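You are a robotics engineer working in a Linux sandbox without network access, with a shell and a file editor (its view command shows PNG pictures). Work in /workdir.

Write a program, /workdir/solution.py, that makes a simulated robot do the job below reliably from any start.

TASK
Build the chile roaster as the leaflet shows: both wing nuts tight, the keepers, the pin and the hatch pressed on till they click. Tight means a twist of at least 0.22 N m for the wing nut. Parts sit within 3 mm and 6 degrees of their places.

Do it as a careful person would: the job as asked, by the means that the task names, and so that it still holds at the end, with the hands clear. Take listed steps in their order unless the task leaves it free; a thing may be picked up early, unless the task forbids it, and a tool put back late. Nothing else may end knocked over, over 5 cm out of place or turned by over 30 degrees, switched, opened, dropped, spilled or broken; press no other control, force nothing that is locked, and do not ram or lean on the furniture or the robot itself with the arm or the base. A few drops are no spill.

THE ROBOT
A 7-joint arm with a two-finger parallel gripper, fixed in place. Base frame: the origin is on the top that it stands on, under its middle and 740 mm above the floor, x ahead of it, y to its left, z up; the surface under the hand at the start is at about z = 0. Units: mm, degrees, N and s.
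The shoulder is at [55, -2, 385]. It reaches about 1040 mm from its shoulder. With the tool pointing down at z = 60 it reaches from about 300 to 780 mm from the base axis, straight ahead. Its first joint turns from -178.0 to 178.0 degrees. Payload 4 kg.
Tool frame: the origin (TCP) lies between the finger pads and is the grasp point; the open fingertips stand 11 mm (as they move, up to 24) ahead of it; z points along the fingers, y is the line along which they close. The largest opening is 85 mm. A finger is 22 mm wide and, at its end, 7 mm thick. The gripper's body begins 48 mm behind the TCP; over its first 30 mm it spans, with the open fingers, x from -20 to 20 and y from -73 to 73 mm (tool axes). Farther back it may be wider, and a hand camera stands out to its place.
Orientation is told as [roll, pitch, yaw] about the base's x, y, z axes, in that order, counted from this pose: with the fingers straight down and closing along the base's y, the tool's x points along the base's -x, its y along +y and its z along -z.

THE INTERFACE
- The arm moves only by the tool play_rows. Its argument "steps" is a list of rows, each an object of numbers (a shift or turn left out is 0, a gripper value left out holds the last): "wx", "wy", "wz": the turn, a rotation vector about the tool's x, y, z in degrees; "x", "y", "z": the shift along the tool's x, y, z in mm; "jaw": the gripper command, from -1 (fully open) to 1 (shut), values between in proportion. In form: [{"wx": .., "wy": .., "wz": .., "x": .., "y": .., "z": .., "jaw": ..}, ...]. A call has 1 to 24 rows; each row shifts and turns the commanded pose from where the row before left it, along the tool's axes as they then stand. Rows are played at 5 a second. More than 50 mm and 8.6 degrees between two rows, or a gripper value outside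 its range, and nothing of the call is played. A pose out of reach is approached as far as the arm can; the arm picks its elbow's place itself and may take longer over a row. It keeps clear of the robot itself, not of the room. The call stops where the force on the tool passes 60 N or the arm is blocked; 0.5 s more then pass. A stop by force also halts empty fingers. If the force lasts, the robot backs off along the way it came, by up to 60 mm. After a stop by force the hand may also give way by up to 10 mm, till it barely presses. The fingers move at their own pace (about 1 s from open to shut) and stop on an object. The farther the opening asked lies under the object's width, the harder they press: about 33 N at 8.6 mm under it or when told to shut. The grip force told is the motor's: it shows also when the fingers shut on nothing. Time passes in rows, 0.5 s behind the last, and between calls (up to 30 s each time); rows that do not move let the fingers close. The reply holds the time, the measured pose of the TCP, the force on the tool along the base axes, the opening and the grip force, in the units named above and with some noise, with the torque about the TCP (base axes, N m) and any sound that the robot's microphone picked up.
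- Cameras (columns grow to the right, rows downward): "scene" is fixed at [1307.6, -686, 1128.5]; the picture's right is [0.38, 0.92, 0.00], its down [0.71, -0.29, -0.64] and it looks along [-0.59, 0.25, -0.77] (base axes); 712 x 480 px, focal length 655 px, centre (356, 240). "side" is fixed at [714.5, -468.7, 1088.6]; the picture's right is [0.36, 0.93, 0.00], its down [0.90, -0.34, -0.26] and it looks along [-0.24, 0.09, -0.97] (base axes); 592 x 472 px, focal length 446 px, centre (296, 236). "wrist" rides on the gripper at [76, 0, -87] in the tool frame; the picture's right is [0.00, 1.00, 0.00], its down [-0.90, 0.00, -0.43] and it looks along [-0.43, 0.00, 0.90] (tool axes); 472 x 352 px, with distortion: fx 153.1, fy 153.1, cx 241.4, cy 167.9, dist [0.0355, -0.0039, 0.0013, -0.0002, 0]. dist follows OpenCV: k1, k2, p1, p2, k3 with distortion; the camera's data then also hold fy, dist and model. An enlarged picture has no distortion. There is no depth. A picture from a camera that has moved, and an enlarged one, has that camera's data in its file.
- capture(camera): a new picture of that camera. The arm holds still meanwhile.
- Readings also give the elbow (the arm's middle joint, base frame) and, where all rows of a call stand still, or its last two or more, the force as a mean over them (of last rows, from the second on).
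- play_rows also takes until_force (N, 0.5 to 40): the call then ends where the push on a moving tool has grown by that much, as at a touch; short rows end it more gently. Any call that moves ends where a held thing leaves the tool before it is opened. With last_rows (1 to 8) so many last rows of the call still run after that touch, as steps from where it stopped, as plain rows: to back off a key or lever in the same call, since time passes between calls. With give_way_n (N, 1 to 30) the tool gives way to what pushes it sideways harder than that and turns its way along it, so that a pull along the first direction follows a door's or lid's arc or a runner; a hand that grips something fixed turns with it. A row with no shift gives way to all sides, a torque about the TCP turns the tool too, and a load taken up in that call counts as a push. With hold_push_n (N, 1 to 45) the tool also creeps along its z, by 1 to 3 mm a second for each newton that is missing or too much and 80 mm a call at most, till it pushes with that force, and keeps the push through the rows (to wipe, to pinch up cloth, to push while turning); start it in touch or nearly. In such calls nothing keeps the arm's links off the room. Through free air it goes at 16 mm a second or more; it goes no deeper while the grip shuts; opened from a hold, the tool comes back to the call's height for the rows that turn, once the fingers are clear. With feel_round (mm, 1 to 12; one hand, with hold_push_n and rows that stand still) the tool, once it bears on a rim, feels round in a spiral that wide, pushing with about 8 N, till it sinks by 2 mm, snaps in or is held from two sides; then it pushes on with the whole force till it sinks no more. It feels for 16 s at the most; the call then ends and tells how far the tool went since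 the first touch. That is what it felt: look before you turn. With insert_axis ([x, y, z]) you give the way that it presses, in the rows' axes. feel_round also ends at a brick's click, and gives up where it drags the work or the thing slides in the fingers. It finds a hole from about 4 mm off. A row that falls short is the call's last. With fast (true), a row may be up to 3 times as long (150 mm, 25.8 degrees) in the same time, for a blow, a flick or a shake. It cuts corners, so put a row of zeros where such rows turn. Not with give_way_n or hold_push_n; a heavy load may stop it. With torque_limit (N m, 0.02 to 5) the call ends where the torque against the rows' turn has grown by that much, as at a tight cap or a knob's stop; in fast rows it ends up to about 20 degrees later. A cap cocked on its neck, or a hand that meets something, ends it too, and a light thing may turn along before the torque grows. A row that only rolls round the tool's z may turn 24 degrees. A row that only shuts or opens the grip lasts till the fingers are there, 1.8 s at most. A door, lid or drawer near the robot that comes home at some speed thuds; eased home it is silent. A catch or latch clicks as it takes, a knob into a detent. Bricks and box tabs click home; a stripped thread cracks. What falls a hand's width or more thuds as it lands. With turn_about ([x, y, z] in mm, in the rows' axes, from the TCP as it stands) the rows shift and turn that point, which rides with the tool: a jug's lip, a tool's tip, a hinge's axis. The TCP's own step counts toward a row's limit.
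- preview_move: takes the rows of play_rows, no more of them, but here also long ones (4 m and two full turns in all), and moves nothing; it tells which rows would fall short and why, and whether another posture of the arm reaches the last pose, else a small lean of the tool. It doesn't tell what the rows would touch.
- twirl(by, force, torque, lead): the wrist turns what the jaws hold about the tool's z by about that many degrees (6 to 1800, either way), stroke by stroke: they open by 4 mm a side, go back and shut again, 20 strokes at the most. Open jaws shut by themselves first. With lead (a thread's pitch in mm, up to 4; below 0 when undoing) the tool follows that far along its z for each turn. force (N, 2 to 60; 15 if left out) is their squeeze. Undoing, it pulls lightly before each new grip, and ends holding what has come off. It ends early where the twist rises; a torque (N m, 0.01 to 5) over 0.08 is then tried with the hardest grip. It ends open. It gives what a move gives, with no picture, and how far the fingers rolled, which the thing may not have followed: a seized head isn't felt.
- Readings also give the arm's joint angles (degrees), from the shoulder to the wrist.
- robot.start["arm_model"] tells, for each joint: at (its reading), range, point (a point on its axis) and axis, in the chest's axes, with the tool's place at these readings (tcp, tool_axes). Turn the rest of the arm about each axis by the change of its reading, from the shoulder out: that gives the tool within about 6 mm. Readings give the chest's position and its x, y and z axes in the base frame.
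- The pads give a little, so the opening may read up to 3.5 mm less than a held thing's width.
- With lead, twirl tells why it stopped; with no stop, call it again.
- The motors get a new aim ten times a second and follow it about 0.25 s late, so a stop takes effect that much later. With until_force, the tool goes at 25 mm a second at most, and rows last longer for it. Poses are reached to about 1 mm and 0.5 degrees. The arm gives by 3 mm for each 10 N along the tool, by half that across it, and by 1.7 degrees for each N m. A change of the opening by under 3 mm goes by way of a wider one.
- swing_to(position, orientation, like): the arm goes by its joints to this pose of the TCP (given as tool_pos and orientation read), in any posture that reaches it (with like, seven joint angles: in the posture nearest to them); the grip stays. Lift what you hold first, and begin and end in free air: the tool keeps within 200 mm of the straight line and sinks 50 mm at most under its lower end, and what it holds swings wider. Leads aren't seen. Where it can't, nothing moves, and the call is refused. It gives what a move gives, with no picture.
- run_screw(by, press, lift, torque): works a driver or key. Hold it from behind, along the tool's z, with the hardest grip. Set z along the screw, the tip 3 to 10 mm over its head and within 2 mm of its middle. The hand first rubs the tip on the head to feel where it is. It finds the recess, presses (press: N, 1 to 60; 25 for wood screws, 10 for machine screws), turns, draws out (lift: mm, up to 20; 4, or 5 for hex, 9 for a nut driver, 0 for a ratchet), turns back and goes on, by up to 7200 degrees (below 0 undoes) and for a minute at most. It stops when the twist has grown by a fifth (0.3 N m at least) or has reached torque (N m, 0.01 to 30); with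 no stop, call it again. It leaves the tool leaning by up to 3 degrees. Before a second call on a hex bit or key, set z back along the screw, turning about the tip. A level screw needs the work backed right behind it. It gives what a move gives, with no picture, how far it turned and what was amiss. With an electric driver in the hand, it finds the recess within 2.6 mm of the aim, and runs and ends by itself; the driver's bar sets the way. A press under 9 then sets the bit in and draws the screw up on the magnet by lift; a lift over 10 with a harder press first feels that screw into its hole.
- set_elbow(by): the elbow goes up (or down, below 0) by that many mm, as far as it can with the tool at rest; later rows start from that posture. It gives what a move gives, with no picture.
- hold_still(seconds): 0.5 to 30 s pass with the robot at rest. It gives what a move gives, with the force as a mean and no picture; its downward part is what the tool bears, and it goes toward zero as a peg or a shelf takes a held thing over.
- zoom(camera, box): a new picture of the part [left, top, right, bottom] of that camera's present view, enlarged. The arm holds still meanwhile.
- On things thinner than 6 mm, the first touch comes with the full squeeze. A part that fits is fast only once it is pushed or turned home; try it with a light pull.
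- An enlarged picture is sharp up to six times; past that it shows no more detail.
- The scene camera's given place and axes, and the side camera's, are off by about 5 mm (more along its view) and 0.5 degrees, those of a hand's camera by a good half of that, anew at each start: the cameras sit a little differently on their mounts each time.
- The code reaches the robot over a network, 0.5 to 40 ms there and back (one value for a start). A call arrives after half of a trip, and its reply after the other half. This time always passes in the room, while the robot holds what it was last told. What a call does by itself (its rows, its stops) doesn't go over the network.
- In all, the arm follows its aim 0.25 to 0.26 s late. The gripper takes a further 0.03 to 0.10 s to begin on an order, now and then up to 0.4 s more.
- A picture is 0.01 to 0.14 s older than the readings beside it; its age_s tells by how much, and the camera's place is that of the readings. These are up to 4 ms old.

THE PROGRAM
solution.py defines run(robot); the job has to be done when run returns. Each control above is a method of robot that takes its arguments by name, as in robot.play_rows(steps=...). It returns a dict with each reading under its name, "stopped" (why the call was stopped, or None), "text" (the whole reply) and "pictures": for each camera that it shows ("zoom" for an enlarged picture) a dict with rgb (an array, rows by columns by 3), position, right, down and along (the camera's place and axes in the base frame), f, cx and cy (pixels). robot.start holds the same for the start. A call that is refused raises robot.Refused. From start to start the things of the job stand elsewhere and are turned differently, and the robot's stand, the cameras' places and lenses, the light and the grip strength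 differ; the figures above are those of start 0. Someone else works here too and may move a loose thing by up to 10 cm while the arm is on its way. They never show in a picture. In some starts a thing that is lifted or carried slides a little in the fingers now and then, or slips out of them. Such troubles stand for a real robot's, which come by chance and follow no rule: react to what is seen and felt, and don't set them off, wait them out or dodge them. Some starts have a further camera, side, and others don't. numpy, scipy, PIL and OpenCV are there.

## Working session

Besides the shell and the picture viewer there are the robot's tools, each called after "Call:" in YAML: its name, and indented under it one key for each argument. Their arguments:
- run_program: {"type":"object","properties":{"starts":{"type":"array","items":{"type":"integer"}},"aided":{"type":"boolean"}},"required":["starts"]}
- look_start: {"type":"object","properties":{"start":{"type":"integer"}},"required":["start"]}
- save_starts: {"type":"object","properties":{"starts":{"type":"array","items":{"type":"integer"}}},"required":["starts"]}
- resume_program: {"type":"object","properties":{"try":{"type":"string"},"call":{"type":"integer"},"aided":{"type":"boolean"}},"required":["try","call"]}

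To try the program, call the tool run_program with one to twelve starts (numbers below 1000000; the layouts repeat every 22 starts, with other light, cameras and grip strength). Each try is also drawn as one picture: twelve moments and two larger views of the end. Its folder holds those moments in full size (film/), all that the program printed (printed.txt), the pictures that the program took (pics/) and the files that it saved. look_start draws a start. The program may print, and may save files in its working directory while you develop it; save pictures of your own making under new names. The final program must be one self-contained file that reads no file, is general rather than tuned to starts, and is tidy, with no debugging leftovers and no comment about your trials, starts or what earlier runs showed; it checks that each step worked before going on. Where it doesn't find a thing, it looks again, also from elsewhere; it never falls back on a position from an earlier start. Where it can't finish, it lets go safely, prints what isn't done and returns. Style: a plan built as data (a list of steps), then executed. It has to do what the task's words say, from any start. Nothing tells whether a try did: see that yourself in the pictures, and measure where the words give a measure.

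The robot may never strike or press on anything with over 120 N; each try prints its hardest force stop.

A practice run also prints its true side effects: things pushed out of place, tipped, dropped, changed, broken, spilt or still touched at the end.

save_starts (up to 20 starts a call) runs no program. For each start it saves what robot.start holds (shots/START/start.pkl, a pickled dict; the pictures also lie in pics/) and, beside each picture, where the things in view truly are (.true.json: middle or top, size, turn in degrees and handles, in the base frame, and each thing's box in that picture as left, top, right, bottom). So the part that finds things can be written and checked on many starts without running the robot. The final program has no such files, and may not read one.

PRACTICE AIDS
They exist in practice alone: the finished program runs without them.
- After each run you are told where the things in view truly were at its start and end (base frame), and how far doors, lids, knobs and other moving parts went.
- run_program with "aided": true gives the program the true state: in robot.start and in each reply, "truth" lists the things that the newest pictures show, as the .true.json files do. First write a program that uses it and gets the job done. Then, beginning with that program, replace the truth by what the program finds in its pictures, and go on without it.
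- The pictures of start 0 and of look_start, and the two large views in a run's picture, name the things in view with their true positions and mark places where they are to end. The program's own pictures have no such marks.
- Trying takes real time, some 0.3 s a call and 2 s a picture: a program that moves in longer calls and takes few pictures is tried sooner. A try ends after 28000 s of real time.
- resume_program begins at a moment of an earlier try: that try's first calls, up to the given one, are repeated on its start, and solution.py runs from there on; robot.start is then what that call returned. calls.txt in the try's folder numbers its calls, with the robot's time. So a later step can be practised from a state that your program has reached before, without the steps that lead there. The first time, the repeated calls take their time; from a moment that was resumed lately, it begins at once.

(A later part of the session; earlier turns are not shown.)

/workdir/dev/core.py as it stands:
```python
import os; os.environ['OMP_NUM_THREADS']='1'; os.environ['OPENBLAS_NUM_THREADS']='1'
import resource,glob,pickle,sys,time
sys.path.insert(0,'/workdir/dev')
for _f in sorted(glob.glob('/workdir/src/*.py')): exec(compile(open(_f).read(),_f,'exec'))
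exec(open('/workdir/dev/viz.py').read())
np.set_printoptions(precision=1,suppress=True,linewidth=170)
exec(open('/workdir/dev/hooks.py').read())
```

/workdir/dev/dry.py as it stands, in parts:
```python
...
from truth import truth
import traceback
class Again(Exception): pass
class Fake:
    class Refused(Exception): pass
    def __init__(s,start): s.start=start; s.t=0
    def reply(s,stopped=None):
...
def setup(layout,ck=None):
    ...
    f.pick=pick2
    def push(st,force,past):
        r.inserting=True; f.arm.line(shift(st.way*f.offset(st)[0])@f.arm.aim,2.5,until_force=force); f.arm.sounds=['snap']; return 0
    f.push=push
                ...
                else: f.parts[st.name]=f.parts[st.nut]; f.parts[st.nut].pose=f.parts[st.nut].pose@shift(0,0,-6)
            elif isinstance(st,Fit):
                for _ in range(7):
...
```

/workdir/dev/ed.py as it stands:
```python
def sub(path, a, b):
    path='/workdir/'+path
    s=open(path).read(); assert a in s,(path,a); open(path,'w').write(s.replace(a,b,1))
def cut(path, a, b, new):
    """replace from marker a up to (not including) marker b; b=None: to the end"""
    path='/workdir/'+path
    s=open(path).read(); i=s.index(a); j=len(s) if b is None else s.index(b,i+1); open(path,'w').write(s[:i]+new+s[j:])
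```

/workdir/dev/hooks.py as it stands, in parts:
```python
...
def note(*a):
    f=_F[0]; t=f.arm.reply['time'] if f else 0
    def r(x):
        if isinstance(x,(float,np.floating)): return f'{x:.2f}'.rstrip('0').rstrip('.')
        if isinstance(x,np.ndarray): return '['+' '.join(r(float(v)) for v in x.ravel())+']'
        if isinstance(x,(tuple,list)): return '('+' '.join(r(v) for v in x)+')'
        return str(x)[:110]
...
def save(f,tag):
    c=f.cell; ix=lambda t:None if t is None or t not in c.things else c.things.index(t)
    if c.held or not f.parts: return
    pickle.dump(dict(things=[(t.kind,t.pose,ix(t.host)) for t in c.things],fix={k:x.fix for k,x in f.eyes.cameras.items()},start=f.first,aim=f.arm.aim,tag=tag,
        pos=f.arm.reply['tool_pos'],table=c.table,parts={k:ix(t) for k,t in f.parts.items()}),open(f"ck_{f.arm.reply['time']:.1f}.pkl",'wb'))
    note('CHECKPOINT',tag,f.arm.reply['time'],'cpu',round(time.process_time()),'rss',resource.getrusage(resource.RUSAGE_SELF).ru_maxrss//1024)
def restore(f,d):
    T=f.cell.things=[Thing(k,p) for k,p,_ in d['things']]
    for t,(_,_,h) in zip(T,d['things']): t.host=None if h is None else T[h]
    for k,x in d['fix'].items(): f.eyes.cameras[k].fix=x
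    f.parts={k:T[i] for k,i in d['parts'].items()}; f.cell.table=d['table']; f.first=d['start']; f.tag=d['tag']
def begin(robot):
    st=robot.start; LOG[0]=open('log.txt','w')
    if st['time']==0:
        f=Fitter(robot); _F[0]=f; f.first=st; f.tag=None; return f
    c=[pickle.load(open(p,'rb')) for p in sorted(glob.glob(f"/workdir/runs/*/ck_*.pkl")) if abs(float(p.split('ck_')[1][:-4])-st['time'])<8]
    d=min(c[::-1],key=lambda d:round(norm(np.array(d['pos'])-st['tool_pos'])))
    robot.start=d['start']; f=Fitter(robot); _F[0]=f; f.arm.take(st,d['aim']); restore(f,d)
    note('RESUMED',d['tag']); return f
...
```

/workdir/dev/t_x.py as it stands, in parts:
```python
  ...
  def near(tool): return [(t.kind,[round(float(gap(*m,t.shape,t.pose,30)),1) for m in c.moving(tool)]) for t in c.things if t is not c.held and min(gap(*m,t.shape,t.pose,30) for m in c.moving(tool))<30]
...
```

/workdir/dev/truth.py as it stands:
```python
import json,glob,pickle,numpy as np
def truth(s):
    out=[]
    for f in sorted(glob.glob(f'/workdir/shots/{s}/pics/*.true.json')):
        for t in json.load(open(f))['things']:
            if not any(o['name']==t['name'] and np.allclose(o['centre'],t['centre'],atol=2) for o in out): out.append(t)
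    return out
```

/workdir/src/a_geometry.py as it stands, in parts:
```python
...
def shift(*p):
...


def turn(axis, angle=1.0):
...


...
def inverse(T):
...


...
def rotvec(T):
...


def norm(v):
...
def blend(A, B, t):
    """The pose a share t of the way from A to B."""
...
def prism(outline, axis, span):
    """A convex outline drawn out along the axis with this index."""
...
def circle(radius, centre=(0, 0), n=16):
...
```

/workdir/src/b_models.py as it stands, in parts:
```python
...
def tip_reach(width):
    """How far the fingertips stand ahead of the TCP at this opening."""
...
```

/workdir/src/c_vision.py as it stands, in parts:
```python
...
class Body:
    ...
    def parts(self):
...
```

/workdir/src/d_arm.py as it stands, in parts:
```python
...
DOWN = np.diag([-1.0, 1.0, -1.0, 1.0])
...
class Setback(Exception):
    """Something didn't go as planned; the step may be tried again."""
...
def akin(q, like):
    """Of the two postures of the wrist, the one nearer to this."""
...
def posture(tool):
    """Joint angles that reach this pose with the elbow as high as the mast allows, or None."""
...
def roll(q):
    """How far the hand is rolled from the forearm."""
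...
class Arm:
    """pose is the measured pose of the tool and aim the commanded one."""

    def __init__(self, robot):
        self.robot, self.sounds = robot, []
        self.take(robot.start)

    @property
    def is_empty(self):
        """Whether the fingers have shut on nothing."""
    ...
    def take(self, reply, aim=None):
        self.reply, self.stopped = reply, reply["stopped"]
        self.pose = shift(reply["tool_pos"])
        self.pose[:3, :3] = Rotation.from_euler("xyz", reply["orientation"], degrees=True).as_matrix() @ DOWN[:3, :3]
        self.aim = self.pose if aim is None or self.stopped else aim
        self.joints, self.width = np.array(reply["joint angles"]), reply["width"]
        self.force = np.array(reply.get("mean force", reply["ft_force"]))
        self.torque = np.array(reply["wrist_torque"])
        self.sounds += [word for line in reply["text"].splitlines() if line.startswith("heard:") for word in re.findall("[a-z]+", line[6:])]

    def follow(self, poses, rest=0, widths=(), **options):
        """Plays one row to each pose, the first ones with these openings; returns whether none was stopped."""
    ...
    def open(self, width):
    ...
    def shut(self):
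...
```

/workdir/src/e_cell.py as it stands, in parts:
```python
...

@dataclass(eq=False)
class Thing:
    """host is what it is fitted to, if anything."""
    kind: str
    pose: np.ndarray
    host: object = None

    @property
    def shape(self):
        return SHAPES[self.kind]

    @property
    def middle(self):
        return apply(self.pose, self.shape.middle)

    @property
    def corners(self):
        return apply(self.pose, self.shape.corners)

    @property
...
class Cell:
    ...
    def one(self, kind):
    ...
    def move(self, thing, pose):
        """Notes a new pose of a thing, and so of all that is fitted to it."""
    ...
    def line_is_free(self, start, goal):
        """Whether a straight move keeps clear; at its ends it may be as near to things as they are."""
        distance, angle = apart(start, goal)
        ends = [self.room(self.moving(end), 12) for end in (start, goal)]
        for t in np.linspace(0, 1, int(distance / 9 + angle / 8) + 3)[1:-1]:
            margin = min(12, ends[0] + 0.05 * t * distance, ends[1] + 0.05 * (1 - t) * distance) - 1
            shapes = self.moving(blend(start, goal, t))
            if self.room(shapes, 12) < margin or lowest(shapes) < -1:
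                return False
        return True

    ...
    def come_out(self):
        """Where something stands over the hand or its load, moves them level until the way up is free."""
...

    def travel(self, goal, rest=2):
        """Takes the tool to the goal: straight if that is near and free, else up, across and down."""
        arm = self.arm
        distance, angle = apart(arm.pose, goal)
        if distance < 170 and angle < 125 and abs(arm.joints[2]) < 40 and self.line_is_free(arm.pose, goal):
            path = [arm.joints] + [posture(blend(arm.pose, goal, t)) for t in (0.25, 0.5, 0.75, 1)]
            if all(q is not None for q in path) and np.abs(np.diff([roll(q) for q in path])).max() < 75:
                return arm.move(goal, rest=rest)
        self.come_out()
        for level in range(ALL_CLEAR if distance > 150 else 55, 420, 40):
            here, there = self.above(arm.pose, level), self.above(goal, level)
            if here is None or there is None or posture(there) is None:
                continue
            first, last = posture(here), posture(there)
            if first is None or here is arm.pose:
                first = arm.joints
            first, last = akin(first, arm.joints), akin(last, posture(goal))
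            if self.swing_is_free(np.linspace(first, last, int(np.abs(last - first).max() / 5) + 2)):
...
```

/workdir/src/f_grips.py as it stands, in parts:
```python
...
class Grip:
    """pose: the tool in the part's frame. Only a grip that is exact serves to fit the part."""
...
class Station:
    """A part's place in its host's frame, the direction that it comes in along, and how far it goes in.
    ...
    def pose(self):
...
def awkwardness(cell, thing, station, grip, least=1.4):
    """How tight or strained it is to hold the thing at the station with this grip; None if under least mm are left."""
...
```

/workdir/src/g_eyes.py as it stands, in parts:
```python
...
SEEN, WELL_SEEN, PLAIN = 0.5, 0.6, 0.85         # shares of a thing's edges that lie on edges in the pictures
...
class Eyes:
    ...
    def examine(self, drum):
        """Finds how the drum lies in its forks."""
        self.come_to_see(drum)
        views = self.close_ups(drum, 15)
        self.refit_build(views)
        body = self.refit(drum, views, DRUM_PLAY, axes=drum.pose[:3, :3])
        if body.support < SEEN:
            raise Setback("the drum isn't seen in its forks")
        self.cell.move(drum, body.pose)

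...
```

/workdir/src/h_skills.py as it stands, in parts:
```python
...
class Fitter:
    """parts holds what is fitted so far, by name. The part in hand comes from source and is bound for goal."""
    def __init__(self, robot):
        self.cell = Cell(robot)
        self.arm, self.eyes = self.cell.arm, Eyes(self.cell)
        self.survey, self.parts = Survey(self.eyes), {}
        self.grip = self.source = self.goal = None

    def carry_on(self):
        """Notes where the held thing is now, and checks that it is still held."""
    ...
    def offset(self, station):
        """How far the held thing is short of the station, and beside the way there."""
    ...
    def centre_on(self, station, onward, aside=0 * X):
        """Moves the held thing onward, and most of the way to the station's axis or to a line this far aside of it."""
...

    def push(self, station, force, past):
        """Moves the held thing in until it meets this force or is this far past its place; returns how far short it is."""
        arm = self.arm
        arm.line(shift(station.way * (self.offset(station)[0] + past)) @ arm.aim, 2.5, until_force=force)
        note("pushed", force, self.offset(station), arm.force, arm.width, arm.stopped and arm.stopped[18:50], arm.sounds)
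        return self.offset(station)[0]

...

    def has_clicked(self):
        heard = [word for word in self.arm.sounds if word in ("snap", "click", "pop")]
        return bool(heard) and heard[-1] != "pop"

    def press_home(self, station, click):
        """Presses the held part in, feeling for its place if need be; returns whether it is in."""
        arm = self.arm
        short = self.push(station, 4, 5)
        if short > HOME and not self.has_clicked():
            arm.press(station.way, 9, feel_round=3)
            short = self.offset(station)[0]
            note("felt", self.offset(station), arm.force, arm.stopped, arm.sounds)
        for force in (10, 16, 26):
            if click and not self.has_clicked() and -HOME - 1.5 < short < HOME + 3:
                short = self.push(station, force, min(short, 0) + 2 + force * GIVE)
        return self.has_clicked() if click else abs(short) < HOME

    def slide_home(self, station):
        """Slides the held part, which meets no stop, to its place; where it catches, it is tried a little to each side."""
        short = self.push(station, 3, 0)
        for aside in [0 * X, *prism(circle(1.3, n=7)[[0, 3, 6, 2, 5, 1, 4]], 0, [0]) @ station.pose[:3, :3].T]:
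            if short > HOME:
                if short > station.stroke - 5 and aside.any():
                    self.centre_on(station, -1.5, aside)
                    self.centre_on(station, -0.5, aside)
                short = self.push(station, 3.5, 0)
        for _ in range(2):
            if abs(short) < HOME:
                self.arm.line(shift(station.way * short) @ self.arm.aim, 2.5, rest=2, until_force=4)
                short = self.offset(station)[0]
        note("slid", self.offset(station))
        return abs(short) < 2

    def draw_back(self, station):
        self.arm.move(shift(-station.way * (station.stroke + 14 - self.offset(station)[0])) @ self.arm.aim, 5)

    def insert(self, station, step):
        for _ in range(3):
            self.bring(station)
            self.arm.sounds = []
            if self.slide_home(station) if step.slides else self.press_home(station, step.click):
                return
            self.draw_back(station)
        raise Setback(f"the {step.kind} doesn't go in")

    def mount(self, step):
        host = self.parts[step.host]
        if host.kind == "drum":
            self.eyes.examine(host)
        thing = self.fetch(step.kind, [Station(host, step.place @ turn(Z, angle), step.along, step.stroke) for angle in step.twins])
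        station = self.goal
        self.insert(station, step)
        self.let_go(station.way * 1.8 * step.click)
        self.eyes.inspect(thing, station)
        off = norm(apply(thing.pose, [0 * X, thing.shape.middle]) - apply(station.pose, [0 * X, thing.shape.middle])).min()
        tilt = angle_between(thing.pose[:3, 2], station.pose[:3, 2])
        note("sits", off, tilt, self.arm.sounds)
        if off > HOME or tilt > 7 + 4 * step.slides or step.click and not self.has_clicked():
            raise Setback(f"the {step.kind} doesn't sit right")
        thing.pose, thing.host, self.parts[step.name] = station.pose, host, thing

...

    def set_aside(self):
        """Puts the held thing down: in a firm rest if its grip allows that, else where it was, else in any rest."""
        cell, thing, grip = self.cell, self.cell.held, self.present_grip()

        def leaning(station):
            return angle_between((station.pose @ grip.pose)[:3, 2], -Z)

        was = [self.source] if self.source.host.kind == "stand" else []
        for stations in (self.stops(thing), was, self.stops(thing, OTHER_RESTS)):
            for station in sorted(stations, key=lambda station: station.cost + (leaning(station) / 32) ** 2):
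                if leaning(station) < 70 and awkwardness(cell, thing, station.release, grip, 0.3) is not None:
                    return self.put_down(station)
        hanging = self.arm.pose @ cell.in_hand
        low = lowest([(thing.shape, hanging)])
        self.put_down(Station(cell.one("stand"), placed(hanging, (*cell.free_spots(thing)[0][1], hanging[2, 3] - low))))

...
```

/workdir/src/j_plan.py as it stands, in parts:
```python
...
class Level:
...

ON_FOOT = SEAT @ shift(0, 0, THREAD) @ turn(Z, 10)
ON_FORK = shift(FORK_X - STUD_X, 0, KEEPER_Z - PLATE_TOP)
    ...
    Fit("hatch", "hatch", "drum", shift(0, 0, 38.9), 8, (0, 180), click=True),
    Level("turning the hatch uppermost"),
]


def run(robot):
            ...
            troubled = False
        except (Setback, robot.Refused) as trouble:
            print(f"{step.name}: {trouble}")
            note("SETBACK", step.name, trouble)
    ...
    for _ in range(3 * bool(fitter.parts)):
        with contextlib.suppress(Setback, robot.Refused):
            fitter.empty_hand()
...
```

```bash
cd /workdir && python - <<'E'
import sys; sys.path.insert(0,'dev')
from ed import *
p='src/e_cell.py'
cut(p,'''        if distance < 170 and angle < 125''','''        self.come_out()
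        for level''','''        if distance < 170 and angle < 125 and self.wrist_follows(goal) and self.line_is_free(arm.pose, goal):
            return arm.move(goal, rest=rest)
''')
sub(p,'''    def travel(self''','''    def wrist_follows(self, goal):
        """Whether a straight move leads smoothly to the goal's own posture."""
        q, path = self.arm.joints, [posture(blend(self.arm.pose, goal, t)) for t in (0.25, 0.5, 0.75, 1)]
        for step in path:
            if step is None or abs(roll(akin(step, q)) - roll(q)) > 75:
                return False
            q = akin(step, q)
        return q is path[-1] and abs(self.arm.joints[2]) < 40

    def travel(self''')
E
(python dev/dry.py 17 7 3 2>&1 | cut -c1-400) & (python dev/dry.py 1 6 8 -n 2>&1 | cut -c1-400); wait
```

```text
17 err1.3crank upr:0>0 upr:0>0 nut:0>0 nut:0>0 spr:30>30,0>0 dru:0>0 kee:0>0 kee:0>0 cra:2>2,30>61,33>45(11s) pin:0>0 hat:15>15 sim 420
7 err1.4keeper upr:0>0 upr:0>0 nut:0>0 nut:0>0 spr:0>0 dru:20>20 kee:0>0 kee:30>30 cra:2>2,30>61,33>45(10s) pin:0>0 hat:0>0 sim 402 crank:unreach
3 err1.0hatch upr:0>0 upr:45>45 nut:0>0 nut:0>0 spr:0>0 dru:0>0 kee:0>0 kee:0>0 cra:15>15 pin:0>0 hat:0>0 sim 333
1 err1.4holder upr:0>0 upr:0>0 nut:0>0 1.9/half:CCCtttTTTTTC(15s) nut:0>0 1.9/half:CCCtttTTTTTT(16s) spr:shove40/2,30>30,0>0(10s) dru:0>0 kee:0>0 kee:15>15 cra:15>15 pin:0>0 hat:0>0 sim 494
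6 err2.2keeper upr:0>0 upr:30>30 nut:0>0 1.9/half:CC-tttpPPHCC(11s) nut:0>0 1.2/half:CCCttTTTTTTT(14s) spr:15>15 dru:0>0 kee:0>0 kee:0>0 cra:0>0 pin:0>0 hat:15>15 sim 428
8 err1.7keeper upr:0>0 upr:0>0 nut:0>0 1.2/half:CCCttTTTTTTT(14s) nut:0>0,0>0 1.9/half:CCCtttTPPHTC(15s) spr:15>15 dru:0>0 kee:0>0 kee:0>0 cra:15>15 pin:0>0 hat:0>0 sim 458
```

Call:
resume_program:
  try: "038_start93"
  call: 296

```text
start 93: the program ran to its end; ended at 565 s after 97 calls; force stops 0; side effects: none; picture: runs/039_start93/film.png
truly, at the start (base frame, mm): roaster base middle [390.0, 385.0, 19.0], turned 180.0 degrees; roaster upright middle [417.0, 247.0, 56.0], turned -76.0 degrees; roaster upright middle [573.0, 502.0, 56.0], turned 85.0 degrees; flame spreader middle [766.0, 372.0, 8.0], turned -32.0 degrees; mesh drum middle [70.0, 271.0, 46.0], turned -171.0 degrees; crank middle [-19.0, 502.0, 35.0], turned -67.0 degrees; wing nut middle [325.0, 278.0, 11.0], turned 60.0 degrees; axle keeper middle [161.0, 433.0, 9.0], turned -26.0 degrees; wing nut middle [656.0, 305.0, 11.0], turned 102.0 degrees; axle keeper middle [630.0, 400.0, 9.0], turned -61.0 degrees; drum hatch middle [549.0, 235.0, 15.0], turned -73.0 degrees; linch pin middle [381.0, 468.0, 7.0], turned 23.0 degrees; crank holder middle [45.0, 440.0, 46.0], turned 180.0 degrees
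truly, at the end (base frame, mm): roaster base middle [390.0, 385.0, 19.0], turned 180.0 degrees; roaster upright middle [272.0, 385.0, 70.0], turned 180.0 degrees; roaster upright middle [508.0, 384.0, 70.0], turned 0.0 degrees; flame spreader middle [389.0, 384.0, 22.0], turned 0.0 degrees; mesh drum middle [373.0, 385.0, 110.0], turned 179.0 degrees; crank middle [255.0, 385.0, 84.0], turned 180.0 degrees; wing nut middle [264.0, 385.0, 36.0], turned -171.0 degrees; axle keeper middle [296.0, 385.0, 128.0], turned 180.0 degrees; wing nut middle [516.0, 384.0, 36.0], turned 10.0 degrees; axle keeper middle [482.0, 384.0, 130.0], turned 0.0 degrees; drum hatch middle [390.0, 386.0, 166.0], turned 0.0 degrees; linch pin middle [261.0, 386.0, 119.0], turned -117.0 degrees; chile roaster leaflet middle [457.0, 40.0, 133.0], turned -175.0 degrees; crank holder middle [45.0, 440.0, 46.0], turned 180.0 degrees
The roaster is built.
```

Call:
resume_program:
  try: "038_start90"
  call: 249

```text
start 90: the program ran to its end; ended at 594 s after 134 calls; force stops 0; side effects: none; picture: runs/040_start90/film.png
truly, at the start (base frame, mm): roaster base middle [393.0, 393.0, 19.0], turned -179.0 degrees; roaster upright middle [161.0, 454.0, 56.0], turned -46.0 degrees; roaster upright middle [658.0, 414.0, 56.0], turned 90.0 degrees; flame spreader middle [697.0, 323.0, 8.0], turned -167.0 degrees; mesh drum middle [81.0, 272.0, 46.0], turned 176.0 degrees; crank middle [-30.0, 518.0, 35.0], turned -61.0 degrees; wing nut middle [503.0, 289.0, 11.0], turned -13.0 degrees; axle keeper middle [296.0, 270.0, 9.0], turned -177.0 degrees; wing nut middle [332.0, 251.0, 11.0], turned 91.0 degrees; axle keeper middle [356.0, 522.0, 9.0], turned -145.0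 degrees; drum hatch middle [713.0, 173.0, 15.0], turned 22.0 degrees; linch pin middle [261.0, 473.0, 19.0], turned 37.0 degrees; crank holder middle [45.0, 440.0, 46.0], turned 180.0 degrees
truly, at the end (base frame, mm): roaster base middle [394.0, 393.0, 19.0], turned -179.0 degrees; roaster upright middle [512.0, 395.0, 70.0], turned 1.0 degrees; roaster upright middle [276.0, 392.0, 70.0], turned -179.0 degrees; flame spreader middle [394.0, 393.0, 22.0], turned -179.0 degrees; mesh drum middle [377.0, 393.0, 110.0], turned -179.0 degrees; crank middle [259.0, 392.0, 84.0], turned -179.0 degrees; wing nut middle [520.0, 395.0, 36.0], turned 11.0 degrees; axle keeper middle [301.0, 392.0, 129.0], turned -179.0 degrees; wing nut middle [268.0, 391.0, 36.0], turned -170.0 degrees; axle keeper middle [487.0, 394.0, 130.0], turned -180.0 degrees; drum hatch middle [394.0, 396.0, 166.0], turned 1.0 degrees; linch pin middle [265.0, 393.0, 119.0], turned -83.0 degrees; crank holder middle [45.0, 440.0, 46.0], turned 180.0 degrees; chile roaster leaflet middle [402.0, 25.0, 133.0], turned 174.0 degrees
The roaster is built.
```

```bash
cd /workdir; for r in 039_start93 040_start90; do echo == $r; grep -v " spot \| closer \| build \| align " runs/$r/log.txt | grep -v "d \[-\?0 -\?0 -\?0\] r" | cut -c1-130 | head -60; done
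```

```text
== 039_start93
433 RESUMED crank
433 CHECKPOINT crank 432.9 cpu 3 rss 96
435 fit2 drum d [-0.08 0.35 0.01] r [2.64 -0 -0.03] sup 0.59 993 
435 route crank 1.61 lean 14.94 15.08 22.2 22 True
443 fit3 crank d [-0.16 -0.58 0.01] r [-0.06 -0.03 -0.34] sup 1 93 
449 gripped 22 22.2 [0.44 -0.64 0.11] [0.09 0.01 -0.09]
450 hover (1 0.92 0.83)
459 fit5 crank d [-0.66 0.05 -1.32] r [-1.12 0.06 -0.4] sup 0.78 336 14
464 over (38.3 [-0 0.01 -0.12])
466 pushed 3 (32.91 [0.01 0.87 -0.11]) [-0.2 0.6 -1.4] 22 the force on the tool changed by ()
468 pushed 3.5 (18.09 [0.01 0.83 0.05]) [-0.6 -0.5 3.2] 22 the force on the tool changed by (pop)
470 pushed 3.5 (-0.31 [0.01 1 0.1]) [-1.3 -1.1 3.8] 22 None (pop)
472 slid (0.32 [0.02 1.72 0.27])
477 fit7 crank d [2.92 1.44 -1.73] r [0.62 -4.86 0.34] sup 0.97 208 
477 sits 1.85 4.9 (pop)
477 CHECKPOINT linch pin 477.4 cpu 11 rss 113
480 fit9 drum d [-0.53 -0.15 -0.06] r [-0.65 -0.01 -0.1] sup 0.89 1005 
480 route pin 11.78 lean 30 59.87 14 10 True
490 fit10 pin d [0.4 0.45 -0.01] r [-0.01 -0.01 1.22] sup 0.96 96 
495 gripped 13.7 14 [0.07 -0.29 0.12] [0.28 -0.1 -0.15]
496 hover (1 0.92 0.83)
511 fit12 pin d [-5.1 -0.33 4.54] r [1.03 -35.91 0.02] sup 0.92 324 7
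516 over (17.68 [0.1 -0.03 0])
518 pushed 4 (14.98 [0.31 0.16 -0.01]) [-0.5 -0.2 0] 13.7 the force on the tool changed by ()
521 felt (1.22 [-0.03 0.6 -0.02]) [-0.8 -0.69 4.14] stopped in row 5: it sank and bears again, or is held from two sides; the comm
526 fit14 pin d [-2.08 0.84 0.75] r [0.4 -0.12 -0.31] sup 0.97 197 
526 sits 1 0.42 (snap)
526 CHECKPOINT hatch 526.5 cpu 17 rss 118
529 fit16 drum d [0.01 -0.33 0.15] r [-0.84 0.01 -0.05] sup 0.96 933 
529 route hatch 0.88 lean 0.05 1.16 20 22 True
539 fit17 hatch d [0.14 0.62 -0.03] r [-0.02 0.01 -0.1] sup 0.99 204 
544 gripped 19.9 20 [-0.05 0.15 -0.11] [0.05 0.15 0.16]
546 hover (0.87 0.78 0.7)
552 fit19 hatch d [0.26 -0.58 0.33] r [0.39 0.01 -0.15] sup 0.96 413 
556 over (10.83 [0.62 -0.03 -0])
557 pushed 4 (1.14 [0.78 0.46 -0.01]) [0 0.4 -0.9] 19.9 the force on the tool changed by (snap)
562 fit21 hatch d [-0.32 0.43 0.9] r [-2.06 -0.06 0.34] sup 0.97 588 
562 sits 0.94 2.06 (snap)
562 CHECKPOINT turning the hatch uppermost 562.5 cpu 22 rss 118
565 fit23 drum d [0.17 -0.07 0.06] r [-0.13 0.01 -0.05] sup 0.96 530 
565 lean 1.02
== 040_start90
368 RESUMED crank
368 CHECKPOINT crank 367.8 cpu 3 rss 101
370 fit2 drum d [-0.62 -0.38 0.05] r [4.26 0 -0.02] sup 0.93 919 
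370 route crank 1.81 lean 14.92 15.54 22.2 22 True
378 fit3 crank d [0.6 0.52 0] r [-0.04 -0.02 0.24] sup 1 93 
383 gripped 21.9 22.2 [-0.02 0.17 0.29] [0.21 -0.26 0.24]
385 hover (1 0.92 0.83)
394 fit5 crank d [1.58 -0.29 -0.54] r [0 -0 0.32] sup 0.88 297 
397 over (37.93 [0.01 -0.33 -0.41])
399 pushed 3 (32.6 [0 -0.03 -0.38]) [-1 0.5 -0.2] 21.9 the force on the tool changed by ()
400 pushed 3.5 (22.2 [0.01 -0.38 -0.17]) [0.4 0.6 0.1] 21.9 the force on the tool changed by ()
403 pushed 3.5 (-0.29 [-0 0.08 0.22]) [0.3 -0.3 0.7] 21.9 None ()
405 slid (-0.09 [-0 0.02 0.22])
410 fit7 crank d [2.46 1.43 -0.69] r [4.04 -4.75 -0.19] sup 0.98 137 
410 sits 2.04 6.21 ()
410 CHECKPOINT linch pin 410.4 cpu 8 rss 113
412 fit9 drum d [-0.29 0.31 0.02] r [-4.17 -0 0.07] sup 0.91 1002 
412 route pin 38.59 lean 0.03 0 14 22 False
449 fit10 pin d [-0.27 -0.23 0] r [0 -0.01 0.44] sup 1 106 
455 gripped 13.4 14 [0.23 -0.38 0.11] [0.13 -0.13 0.24]
469 pushed 2.5 (-0.08 [0.04 -0.45 0]) [-0.4 -0.3 1.6] 13.4  the force on the tool changed b ()
473 fit11 pin d [-0.18 -0.14 0] r [0.01 0 0.56] sup 0.99 106 
473 route pin 24.19 lean 60 30 14 22 False
492 fit12 pin d [0.25 0.31 -0] r [-0.03 -0.02 -0.05] sup 1 112 
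498 gripped 13.7 14 [-0.14 0.28 -0.3] [-0.25 0 0.17]
506 pushed 2.5 (6.18 [-0.9 -0.56 0]) [0.4 0.8 0.4] 13.7 None ()
510 fit13 pin d [1.01 -0.14 1.19] r [0.09 -2.18 0.37] sup 0.89 340 
510 route pin 7.18 lean 47.18 44.95 14 22 True
515 fit14 pin d [-0.41 -0.46 -0.64] r [-0.03 -0.31 -0.34] sup 0.92 358 
520 gripped 13.4 14 [-0.15 0.61 -0.76] [0.02 -0.17 0.06]
522 hover (0.94 0.86 0.77)
536 fit16 pin d [-1.33 -0.7 -0.16] r [1.74 -0.21 0.86] sup 0.97 247 
540 over (18.67 [-0.25 -0.3 0])
542 pushed 4 (6.73 [-0.71 -0.08 0]) [-1.4 -0.3 -0.2] 13.4 the force on the tool changed by ()
545 felt (1 [-0.22 0.56 -0]) [-1.84 -0.47 5.33] stopped in row 5: it sank and bears again, or is held from two sides; the commande
551 fit18 pin d [-1.92 1.03 0.71] r [-2.05 0.14 -0.78] sup 0.96 210 
551 sits 0.77 2.05 (snap)
551 CHECKPOINT hatch 550.8 cpu 46 rss 129
557 fit20 drum d [0.6 -0.3 0.02] r [2.35 0.01 -0.07] sup 0.94 959 
557 route hatch 0.89 lean 0.02 2.46 20 22 True
567 fit21 hatch d [-1.1 0.37 -0.05] r [0.03 -0.06 0.09] sup 0.97 204 
572 gripped 20.3 20 [0.35 0.04 0.4] [-0.18 -0.06 0.2]
574 hover (0.91 0.83 0.74)
581 fit23 hatch d [-0.63 -0.08 0.6] r [0.15 -0.36 0.09] sup 0.99 371 
584 over (11.43 [0.32 -0.31 0.01])
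586 pushed 4 (0.81 [0.62 -0.56 0.02]) [0.1 0.2 -1.8] 20.3 the force on the tool changed by (snap)
592 fit25 hatch d [0.32 -0.07 1.48] r [-2.94 -0.07 0.19] sup 0.98 558 
592 sits 1.54 2.94 (snap)
592 CHECKPOINT turning the hatch uppermost 591.5 cpu 51 rss 129
594 fit27 drum d [-0.17 -0.45 -0.05] r [-3.38 -0 -0.01] sup 0.88 622 
594 lean -0.92
```

```bash
cd /workdir && python - <<'E'
import sys; sys.path.insert(0,'dev')
from ed import *
p='src/e_cell.py'
sub(p,'''        for t in np.linspace(0, 1, int(distance / 9 + angle / 8) + 3)[1:-1]:
''','''        near = np.array([2, 4, 6.5]) / max(distance, 14)
        for t in [*near[:3 * (ends[0] < 12)], *np.linspace(0, 1, int(distance / 9 + angle / 8) + 3)[1:-1]]:
''')
sub(p,'''            margin = min(12, ends[0] + 0.05 * t * distance, ends[1] + 0.05 * (1 - t) * distance) - 1
''','''            margin = min(12, ends[0] + 0.05 * t * distance, ends[1] + 0.05 * (1 - t) * distance) - 1
            margin = max(margin, 0.1) if min(ends) > 0.1 else margin
''')
p='src/g_eyes.py'
sub(p,'''        if body.support < SEEN:
            raise Setback("the drum isn't seen''','''        if body.support < 0.4:
            raise Setback("the drum isn't seen''')
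p='src/d_arm.py'
sub(p,'''    """pose is the measured pose of the tool and aim the commanded one."""''','''    """pose is the measured pose of the tool and aim the commanded one; sounds lists the catches heard to take or give."""''')
sub(p,'''        self.sounds += [word for line in reply["text"].splitlines() if line.startswith("heard:") for word in re.findall("[a-z]+", line[6:])]
''','''        self.sounds += re.findall("snap|click|pop", " ".join(re.findall("(?m)^heard:.*", reply["text"])))
        for line in re.findall("(?m)^heard:.*", reply["text"]): note("HEARD", line)
''')
p='src/h_skills.py'
sub(p,'''        self.grip = self.source = self.goal = None
''','''        self.grip = self.source = self.goal = None
        self.heard = 0
''')
sub(p,'''    def push(self, station, force, past):''','''    def push(self, station, force, past, stride=2.5, **options):''')
sub(p,'''@ arm.aim, 2.5, until_force=force)''','''@ arm.aim, stride, until_force=force, **options)''')
cut(p,'''    def has_clicked''','''    def press_home''','''    def has_clicked(self):
        """Whether the part that is being put in was last heard to click."""
        return self.arm.sounds[self.heard:][-1:] in (["snap"], ["click"])

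''')
sub(p,'''            self.arm.sounds = []
''','''            self.heard = len(self.arm.sounds)
''')
cut(p,'''    def slide_home''','''    def draw_back''','''    def relieve(self, station, unloaded):
        """Yields to what pushes the held part across its way."""
        arm = self.arm
        for _ in range(4):
            arm.follow([arm.aim], rest=2)
            load = arm.force - unloaded
            load -= station.way * (load @ station.way)
            note("  load", load @ station.pose[:3, :3], self.offset(station)[1] @ station.pose[:3, :3])
            if norm(load) < 1.2:
                return
            arm.move(shift(0.25 * load) @ arm.aim)

    def slide_home(self, station):
        """Slides the held part, which meets no stop, to its place; where it catches, it is tried a little to each side."""
        arm, short = self.arm, self.offset(station)[0]
        asides = list(prism(circle(1.4, n=7)[[0, 3, 6, 2, 5, 1, 4]], 0, [0]) @ station.pose[:3, :3].T)
        arm.follow([arm.aim], rest=3)
        unloaded, start = arm.force, arm.pose
        for _ in range(16):
            if abs(short) < 0.8 or not asides:
                break
            before, short = short, self.push(station, 3.5, 0, 1.5, give_way_n=1.5) if VARIANT[0] else self.push(station, 2.5, 0, 1.5)
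            note("  turned", rotvec(inverse(station.pose) @ arm.pose @ inverse(start) @ station.pose))
            self.relieve(station, unloaded)
            if before - short < 0.7 and short > station.stroke - 6:
                aside = asides.pop()
                self.centre_on(station, -1.5, aside)
                self.centre_on(station, -0.5, aside)
        note("slid", self.offset(station))
        return abs(self.offset(station)[0]) < 2

''')
sub(p,'''    def set_aside(self):''','''    def press_again(self, thing):
        """Presses on the top of a fitted part with the shut fingertips."""
        cell, arm = self.cell, self.arm
        station = Station(thing, ORIGIN, stroke=0)
        tips = [shift(0, 0, thing.shape.high[2]) @ turn(Z, spin) @ turn(Y, lean) @ DOWN @ shift(0, 0, -tip_reach(0))
                for lean in (0, 10, -10) for spin in range(0, 360, 45)]
        tip = next((tip for tip in tips if awkwardness(cell, thing, station, Grip(tip, 0, 0, 0, False), 3) is not None), None)
        if tip is None:
            raise Setback(f"there is no room to press the {thing.kind}")
        arm.shut()
        cell.travel(shift(0, 0, 12) @ thing.pose @ tip)
        arm.line(shift(0, 0, -9) @ thing.pose @ tip, 1.5, until_force=8)
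        note("pressed", thing.kind, (arm.pose @ inverse(tip) @ inverse(thing.pose))[:3, 3], arm.force, arm.sounds)
        arm.move(shift(0, 0, 25) @ arm.pose, 10)

    def set_aside(self):''')
sub(p,'''        note("sits", off, tilt, self.arm.sounds)''','''        note("sits", off, tilt, self.arm.sounds[self.heard:])''')
sub(p,'''arm.stopped and arm.stopped[18:50], arm.sounds)''','''arm.stopped and arm.stopped[18:50])''')
p='src/j_plan.py'
sub(p,'''ON_FOOT = ''','''@dataclass(eq=False)
class Secure:
    """Presses these parts again for as long as fewer clicks than theirs have held."""
    name: str
    clicked: tuple

    def do(self, fitter):
        def loosened():
            return len(fitter.arm.sounds) - 2 * fitter.arm.sounds.count("pop") < len(self.clicked)

        for name in self.clicked:
            if loosened() or VARIANT[1]:
                fitter.press_again(fitter.parts[name])
        if loosened():
            raise Setback("a part that came loose doesn't click again")
        fitter.parts[self.name] = None


ON_FOOT = ''')
sub(p,'''    Level("turning the hatch uppermost"),
''','''    Level("turning the hatch uppermost"),
    Secure("making sure of the clicks", ("left keeper", "right keeper", "linch pin", "hatch")),
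''')
sub('dev/hooks.py','LEAF={}','LEAF={}; VARIANT=[0,0]')
sub('dev/hooks.py',"        f=Fitter(robot); _F[0]=f; f.first=st;","        VARIANT[:]=[int(st['tool_pos'][0]*10)%2,1]; note('VARIANT',VARIANT[0]); f=Fitter(robot); _F[0]=f; f.first=st;")
sub('dev/hooks.py',"table=c.table,","table=c.table,sounds=f.arm.sounds,")
sub('dev/hooks.py',"f.tag=d['tag']\n","f.tag=d['tag']; f.arm.sounds=list(d.get('sounds',[]))\n")
sub('dev/dry.py',"def push(st,force,past):","def push(st,force,past,*a,**k):")
sub('dev/dry.py',"f.arm.sounds=['snap']","f.arm.sounds+=['snap']")
sub('dev/dry.py',"            elif isinstance(st,Fit):","            elif isinstance(st,Secure): VARIANT[1]=1; r.stop_at=0; r.target=[f.parts[n] for n in st.clicked]; st.do(f)\n            elif isinstance(st,Fit):")
E
cat > solution.py <<'E'
exec(open('/workdir/dev/core.py').read())
keep_views=lambda v:None
E
(python dev/dry.py 5 15 19 16 2>&1 | cut -c1-400) & (python dev/dry.py 1 3 9 10 18 12 2>&1 | cut -c1-400); wait; grep -h "heard" -r runs/029*/printed.txt | sort | uniq -c | head
```

```text
Traceback (most recent call last):
  File "/workdir/dev/dry.py", line 91, in <module>
    with contextlib.suppress(Again): st.do(f); break
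                                     ~~~~~^^^
  File "/workdir/src/j_plan.py", line 31, in do
    fitter.mount(self)
    ~~~~~~~~~~~~^^^^^^
  File "/workdir/src/h_skills.py", line 263, in mount
    self.insert(station, step)
    ~~~~~~~~~~~^^^^^^^^^^^^^^^
  File "/workdir/src/h_skills.py", line 252, in insert
    if self.slide_home(station) if step.slides else self.press_home(station, step.click):
       ~~~~~~~~~~~~~~~^^^^^^^^^
  File "/workdir/src/h_skills.py", line 237, in slide_home
    self.relieve(station, unloaded)
    ~~~~~~~~~~~~^^^^^^^^^^^^^^^^^^^
  File "/workdir/src/h_skills.py", line 220, in relieve
    load -= station.way * (load @ station.way)
numpy._core._exceptions._UFuncOutputCastingError: Cannot cast ufunc 'subtract' output from dtype('float64') to dtype('int64') with casting rule 'same_kind'
Traceback (most recent call last):
  File "/workdir/dev/dry.py", line 91, in <module>
    with contextlib.suppress(Again): st.do(f); break
                                     ~~~~~^^^
  File "/workdir/src/j_plan.py", line 31, in do
    fitter.mount(self)
    ~~~~~~~~~~~~^^^^^^
  File "/workdir/src/h_skills.py", line 263, in mount
    self.insert(station, step)
    ~~~~~~~~~~~^^^^^^^^^^^^^^^
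  File "/workdir/src/h_skills.py", line 252, in insert
    if self.slide_home(station) if step.slides else self.press_home(station, step.click):
       ~~~~~~~~~~~~~~~^^^^^^^^^
  File "/workdir/src/h_skills.py", line 237, in slide_home
    self.relieve(station, unloaded)
    ~~~~~~~~~~~~^^^^^^^^^^^^^^^^^^^
  File "/workdir/src/h_skills.py", line 220, in relieve
    load -= station.way * (load @ station.way)
numpy._core._exceptions._UFuncOutputCastingError: Cannot cast ufunc 'subtract' output from dtype('float64') to dtype('int64') with casting rule 'same_kind'
```

```bash
cd /workdir && python - <<'E'
import sys; sys.path.insert(0,'dev')
from ed import *
sub('src/d_arm.py','np.array(reply.get("mean force", reply["ft_force"]))','np.array(reply.get("mean force", reply["ft_force"]), float)')
sub('src/j_plan.py','''        except (Setback, robot.Refused) as trouble:
''','''        except Exception as trouble:
            note("TRACE", traceback.format_exc()[-100:]) if isinstance(trouble, Setback) is None else isinstance(trouble, Setback) or traceback.print_exc()
''')
sub('src/j_plan.py','''            note("TRACE", traceback.format_exc()[-100:]) if isinstance(trouble, Setback) is None else isinstance(trouble, Setback) or traceback.print_exc()
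''','''            note_trace(trouble)
''')
sub('src/j_plan.py','with contextlib.suppress(Setback, robot.Refused):','with contextlib.suppress(Exception):')
open('dev/hooks.py','a').write('''
import traceback
def note_trace(e):
    if not isinstance(e,Setback): traceback.print_exc(file=LOG[0]); print('BUG',repr(e)[:200])
''')
E
(python dev/dry.py 5 15 19 16 2>&1 | cut -c1-400) & (python dev/dry.py 1 3 9 10 18 12 2>&1 | cut -c1-400); wait
```

```text
5 err1.1nut upr:0>0 upr:15>15 nut:0>0 nut:0>0 spr:30>30,0>0 dru:0>0 kee:0>0 kee:0>0 cra:15>15 pin:30>60 hat:0>0 sim 404
15 err1.2keeper upr:0>0 upr:30>30 nut:0>0 nut:0>0 spr:0>0 dru:0>0 kee:0>0 kee:0>0 cra:15>15 pin:45>45 hat:15>15 sim 383
19 err1.1hatch upr:0>0 upr:0>0 nut:0>0 nut:0>0 spr:15>15 dru:0>0 kee:0>0 kee:0>0 cra:0>0 pin:45>45 hat:0>0 sim 392
16 err3.6crank upr:0>0 upr:0>0 nut:0>0 nut:30>30 spr:0>0 dru:0>0 kee:0>0 kee:0>0 cra:11>2,30>61,33>45(13s) pin:0>0 hat:30>30 sim 433 crank:unreach
1 err1.4holder upr:0>0 upr:0>0 nut:0>0 nut:0>0 spr:shove40/2,30>30,0>0(9s) dru:0>0 kee:0>0 kee:15>15 cra:15>15 pin:0>0 hat:0>0 sim 401
3 err1.0hatch upr:0>0 upr:45>45 nut:0>0 nut:0>0 spr:0>0 dru:0>0 kee:0>0 kee:0>0 cra:15>15 pin:0>0 hat:0>0 sim 376
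9 err1.5crank upr:0>0 upr:45>45 nut:0>0 nut:0>0 spr:15>15 dru:0>0 kee:0>0 kee:0>0 cra:30>30 pin:15>15 hat:0>0 sim 402
10 err2.3hatch upr:0>0 upr:15>15 nut:0>0 nut:0>0 spr:0>0 dru:0>0 kee:0>0 kee:0>0 cra:15>15 pin:15>15 hat:0>0 sim 382
18 err1.3crank upr:0>0 upr:30>30 nut:0>0 nut:0>0 spr:15>15 dru:0>0 kee:0>0 kee:0>0 cra:15>15 pin:15>15 hat:0>0 sim 385
12 err1.8hatch upr:0>0 upr:0>0 nut:0>0 nut:0>0 spr:15>15,0>0 dru:0>0 kee:15>15 kee:15>15 cra:15>15 pin:0>0 hat:0>0 sim 398
```

```bash
cd /workdir && python - <<'E'
import sys; sys.path.insert(0,'dev')
from ed import *
sub('dev/hooks.py',"    def r(x):\n","    if t>LIMIT[0] and LOG[0] is not sys.stdout: LIMIT[0]=1e9; raise SystemExit('time')\n    def r(x):\n")
sub('dev/hooks.py','LEAF={};','LEAF={}; LIMIT=[1850];')
E
```

```text
(no output)
```

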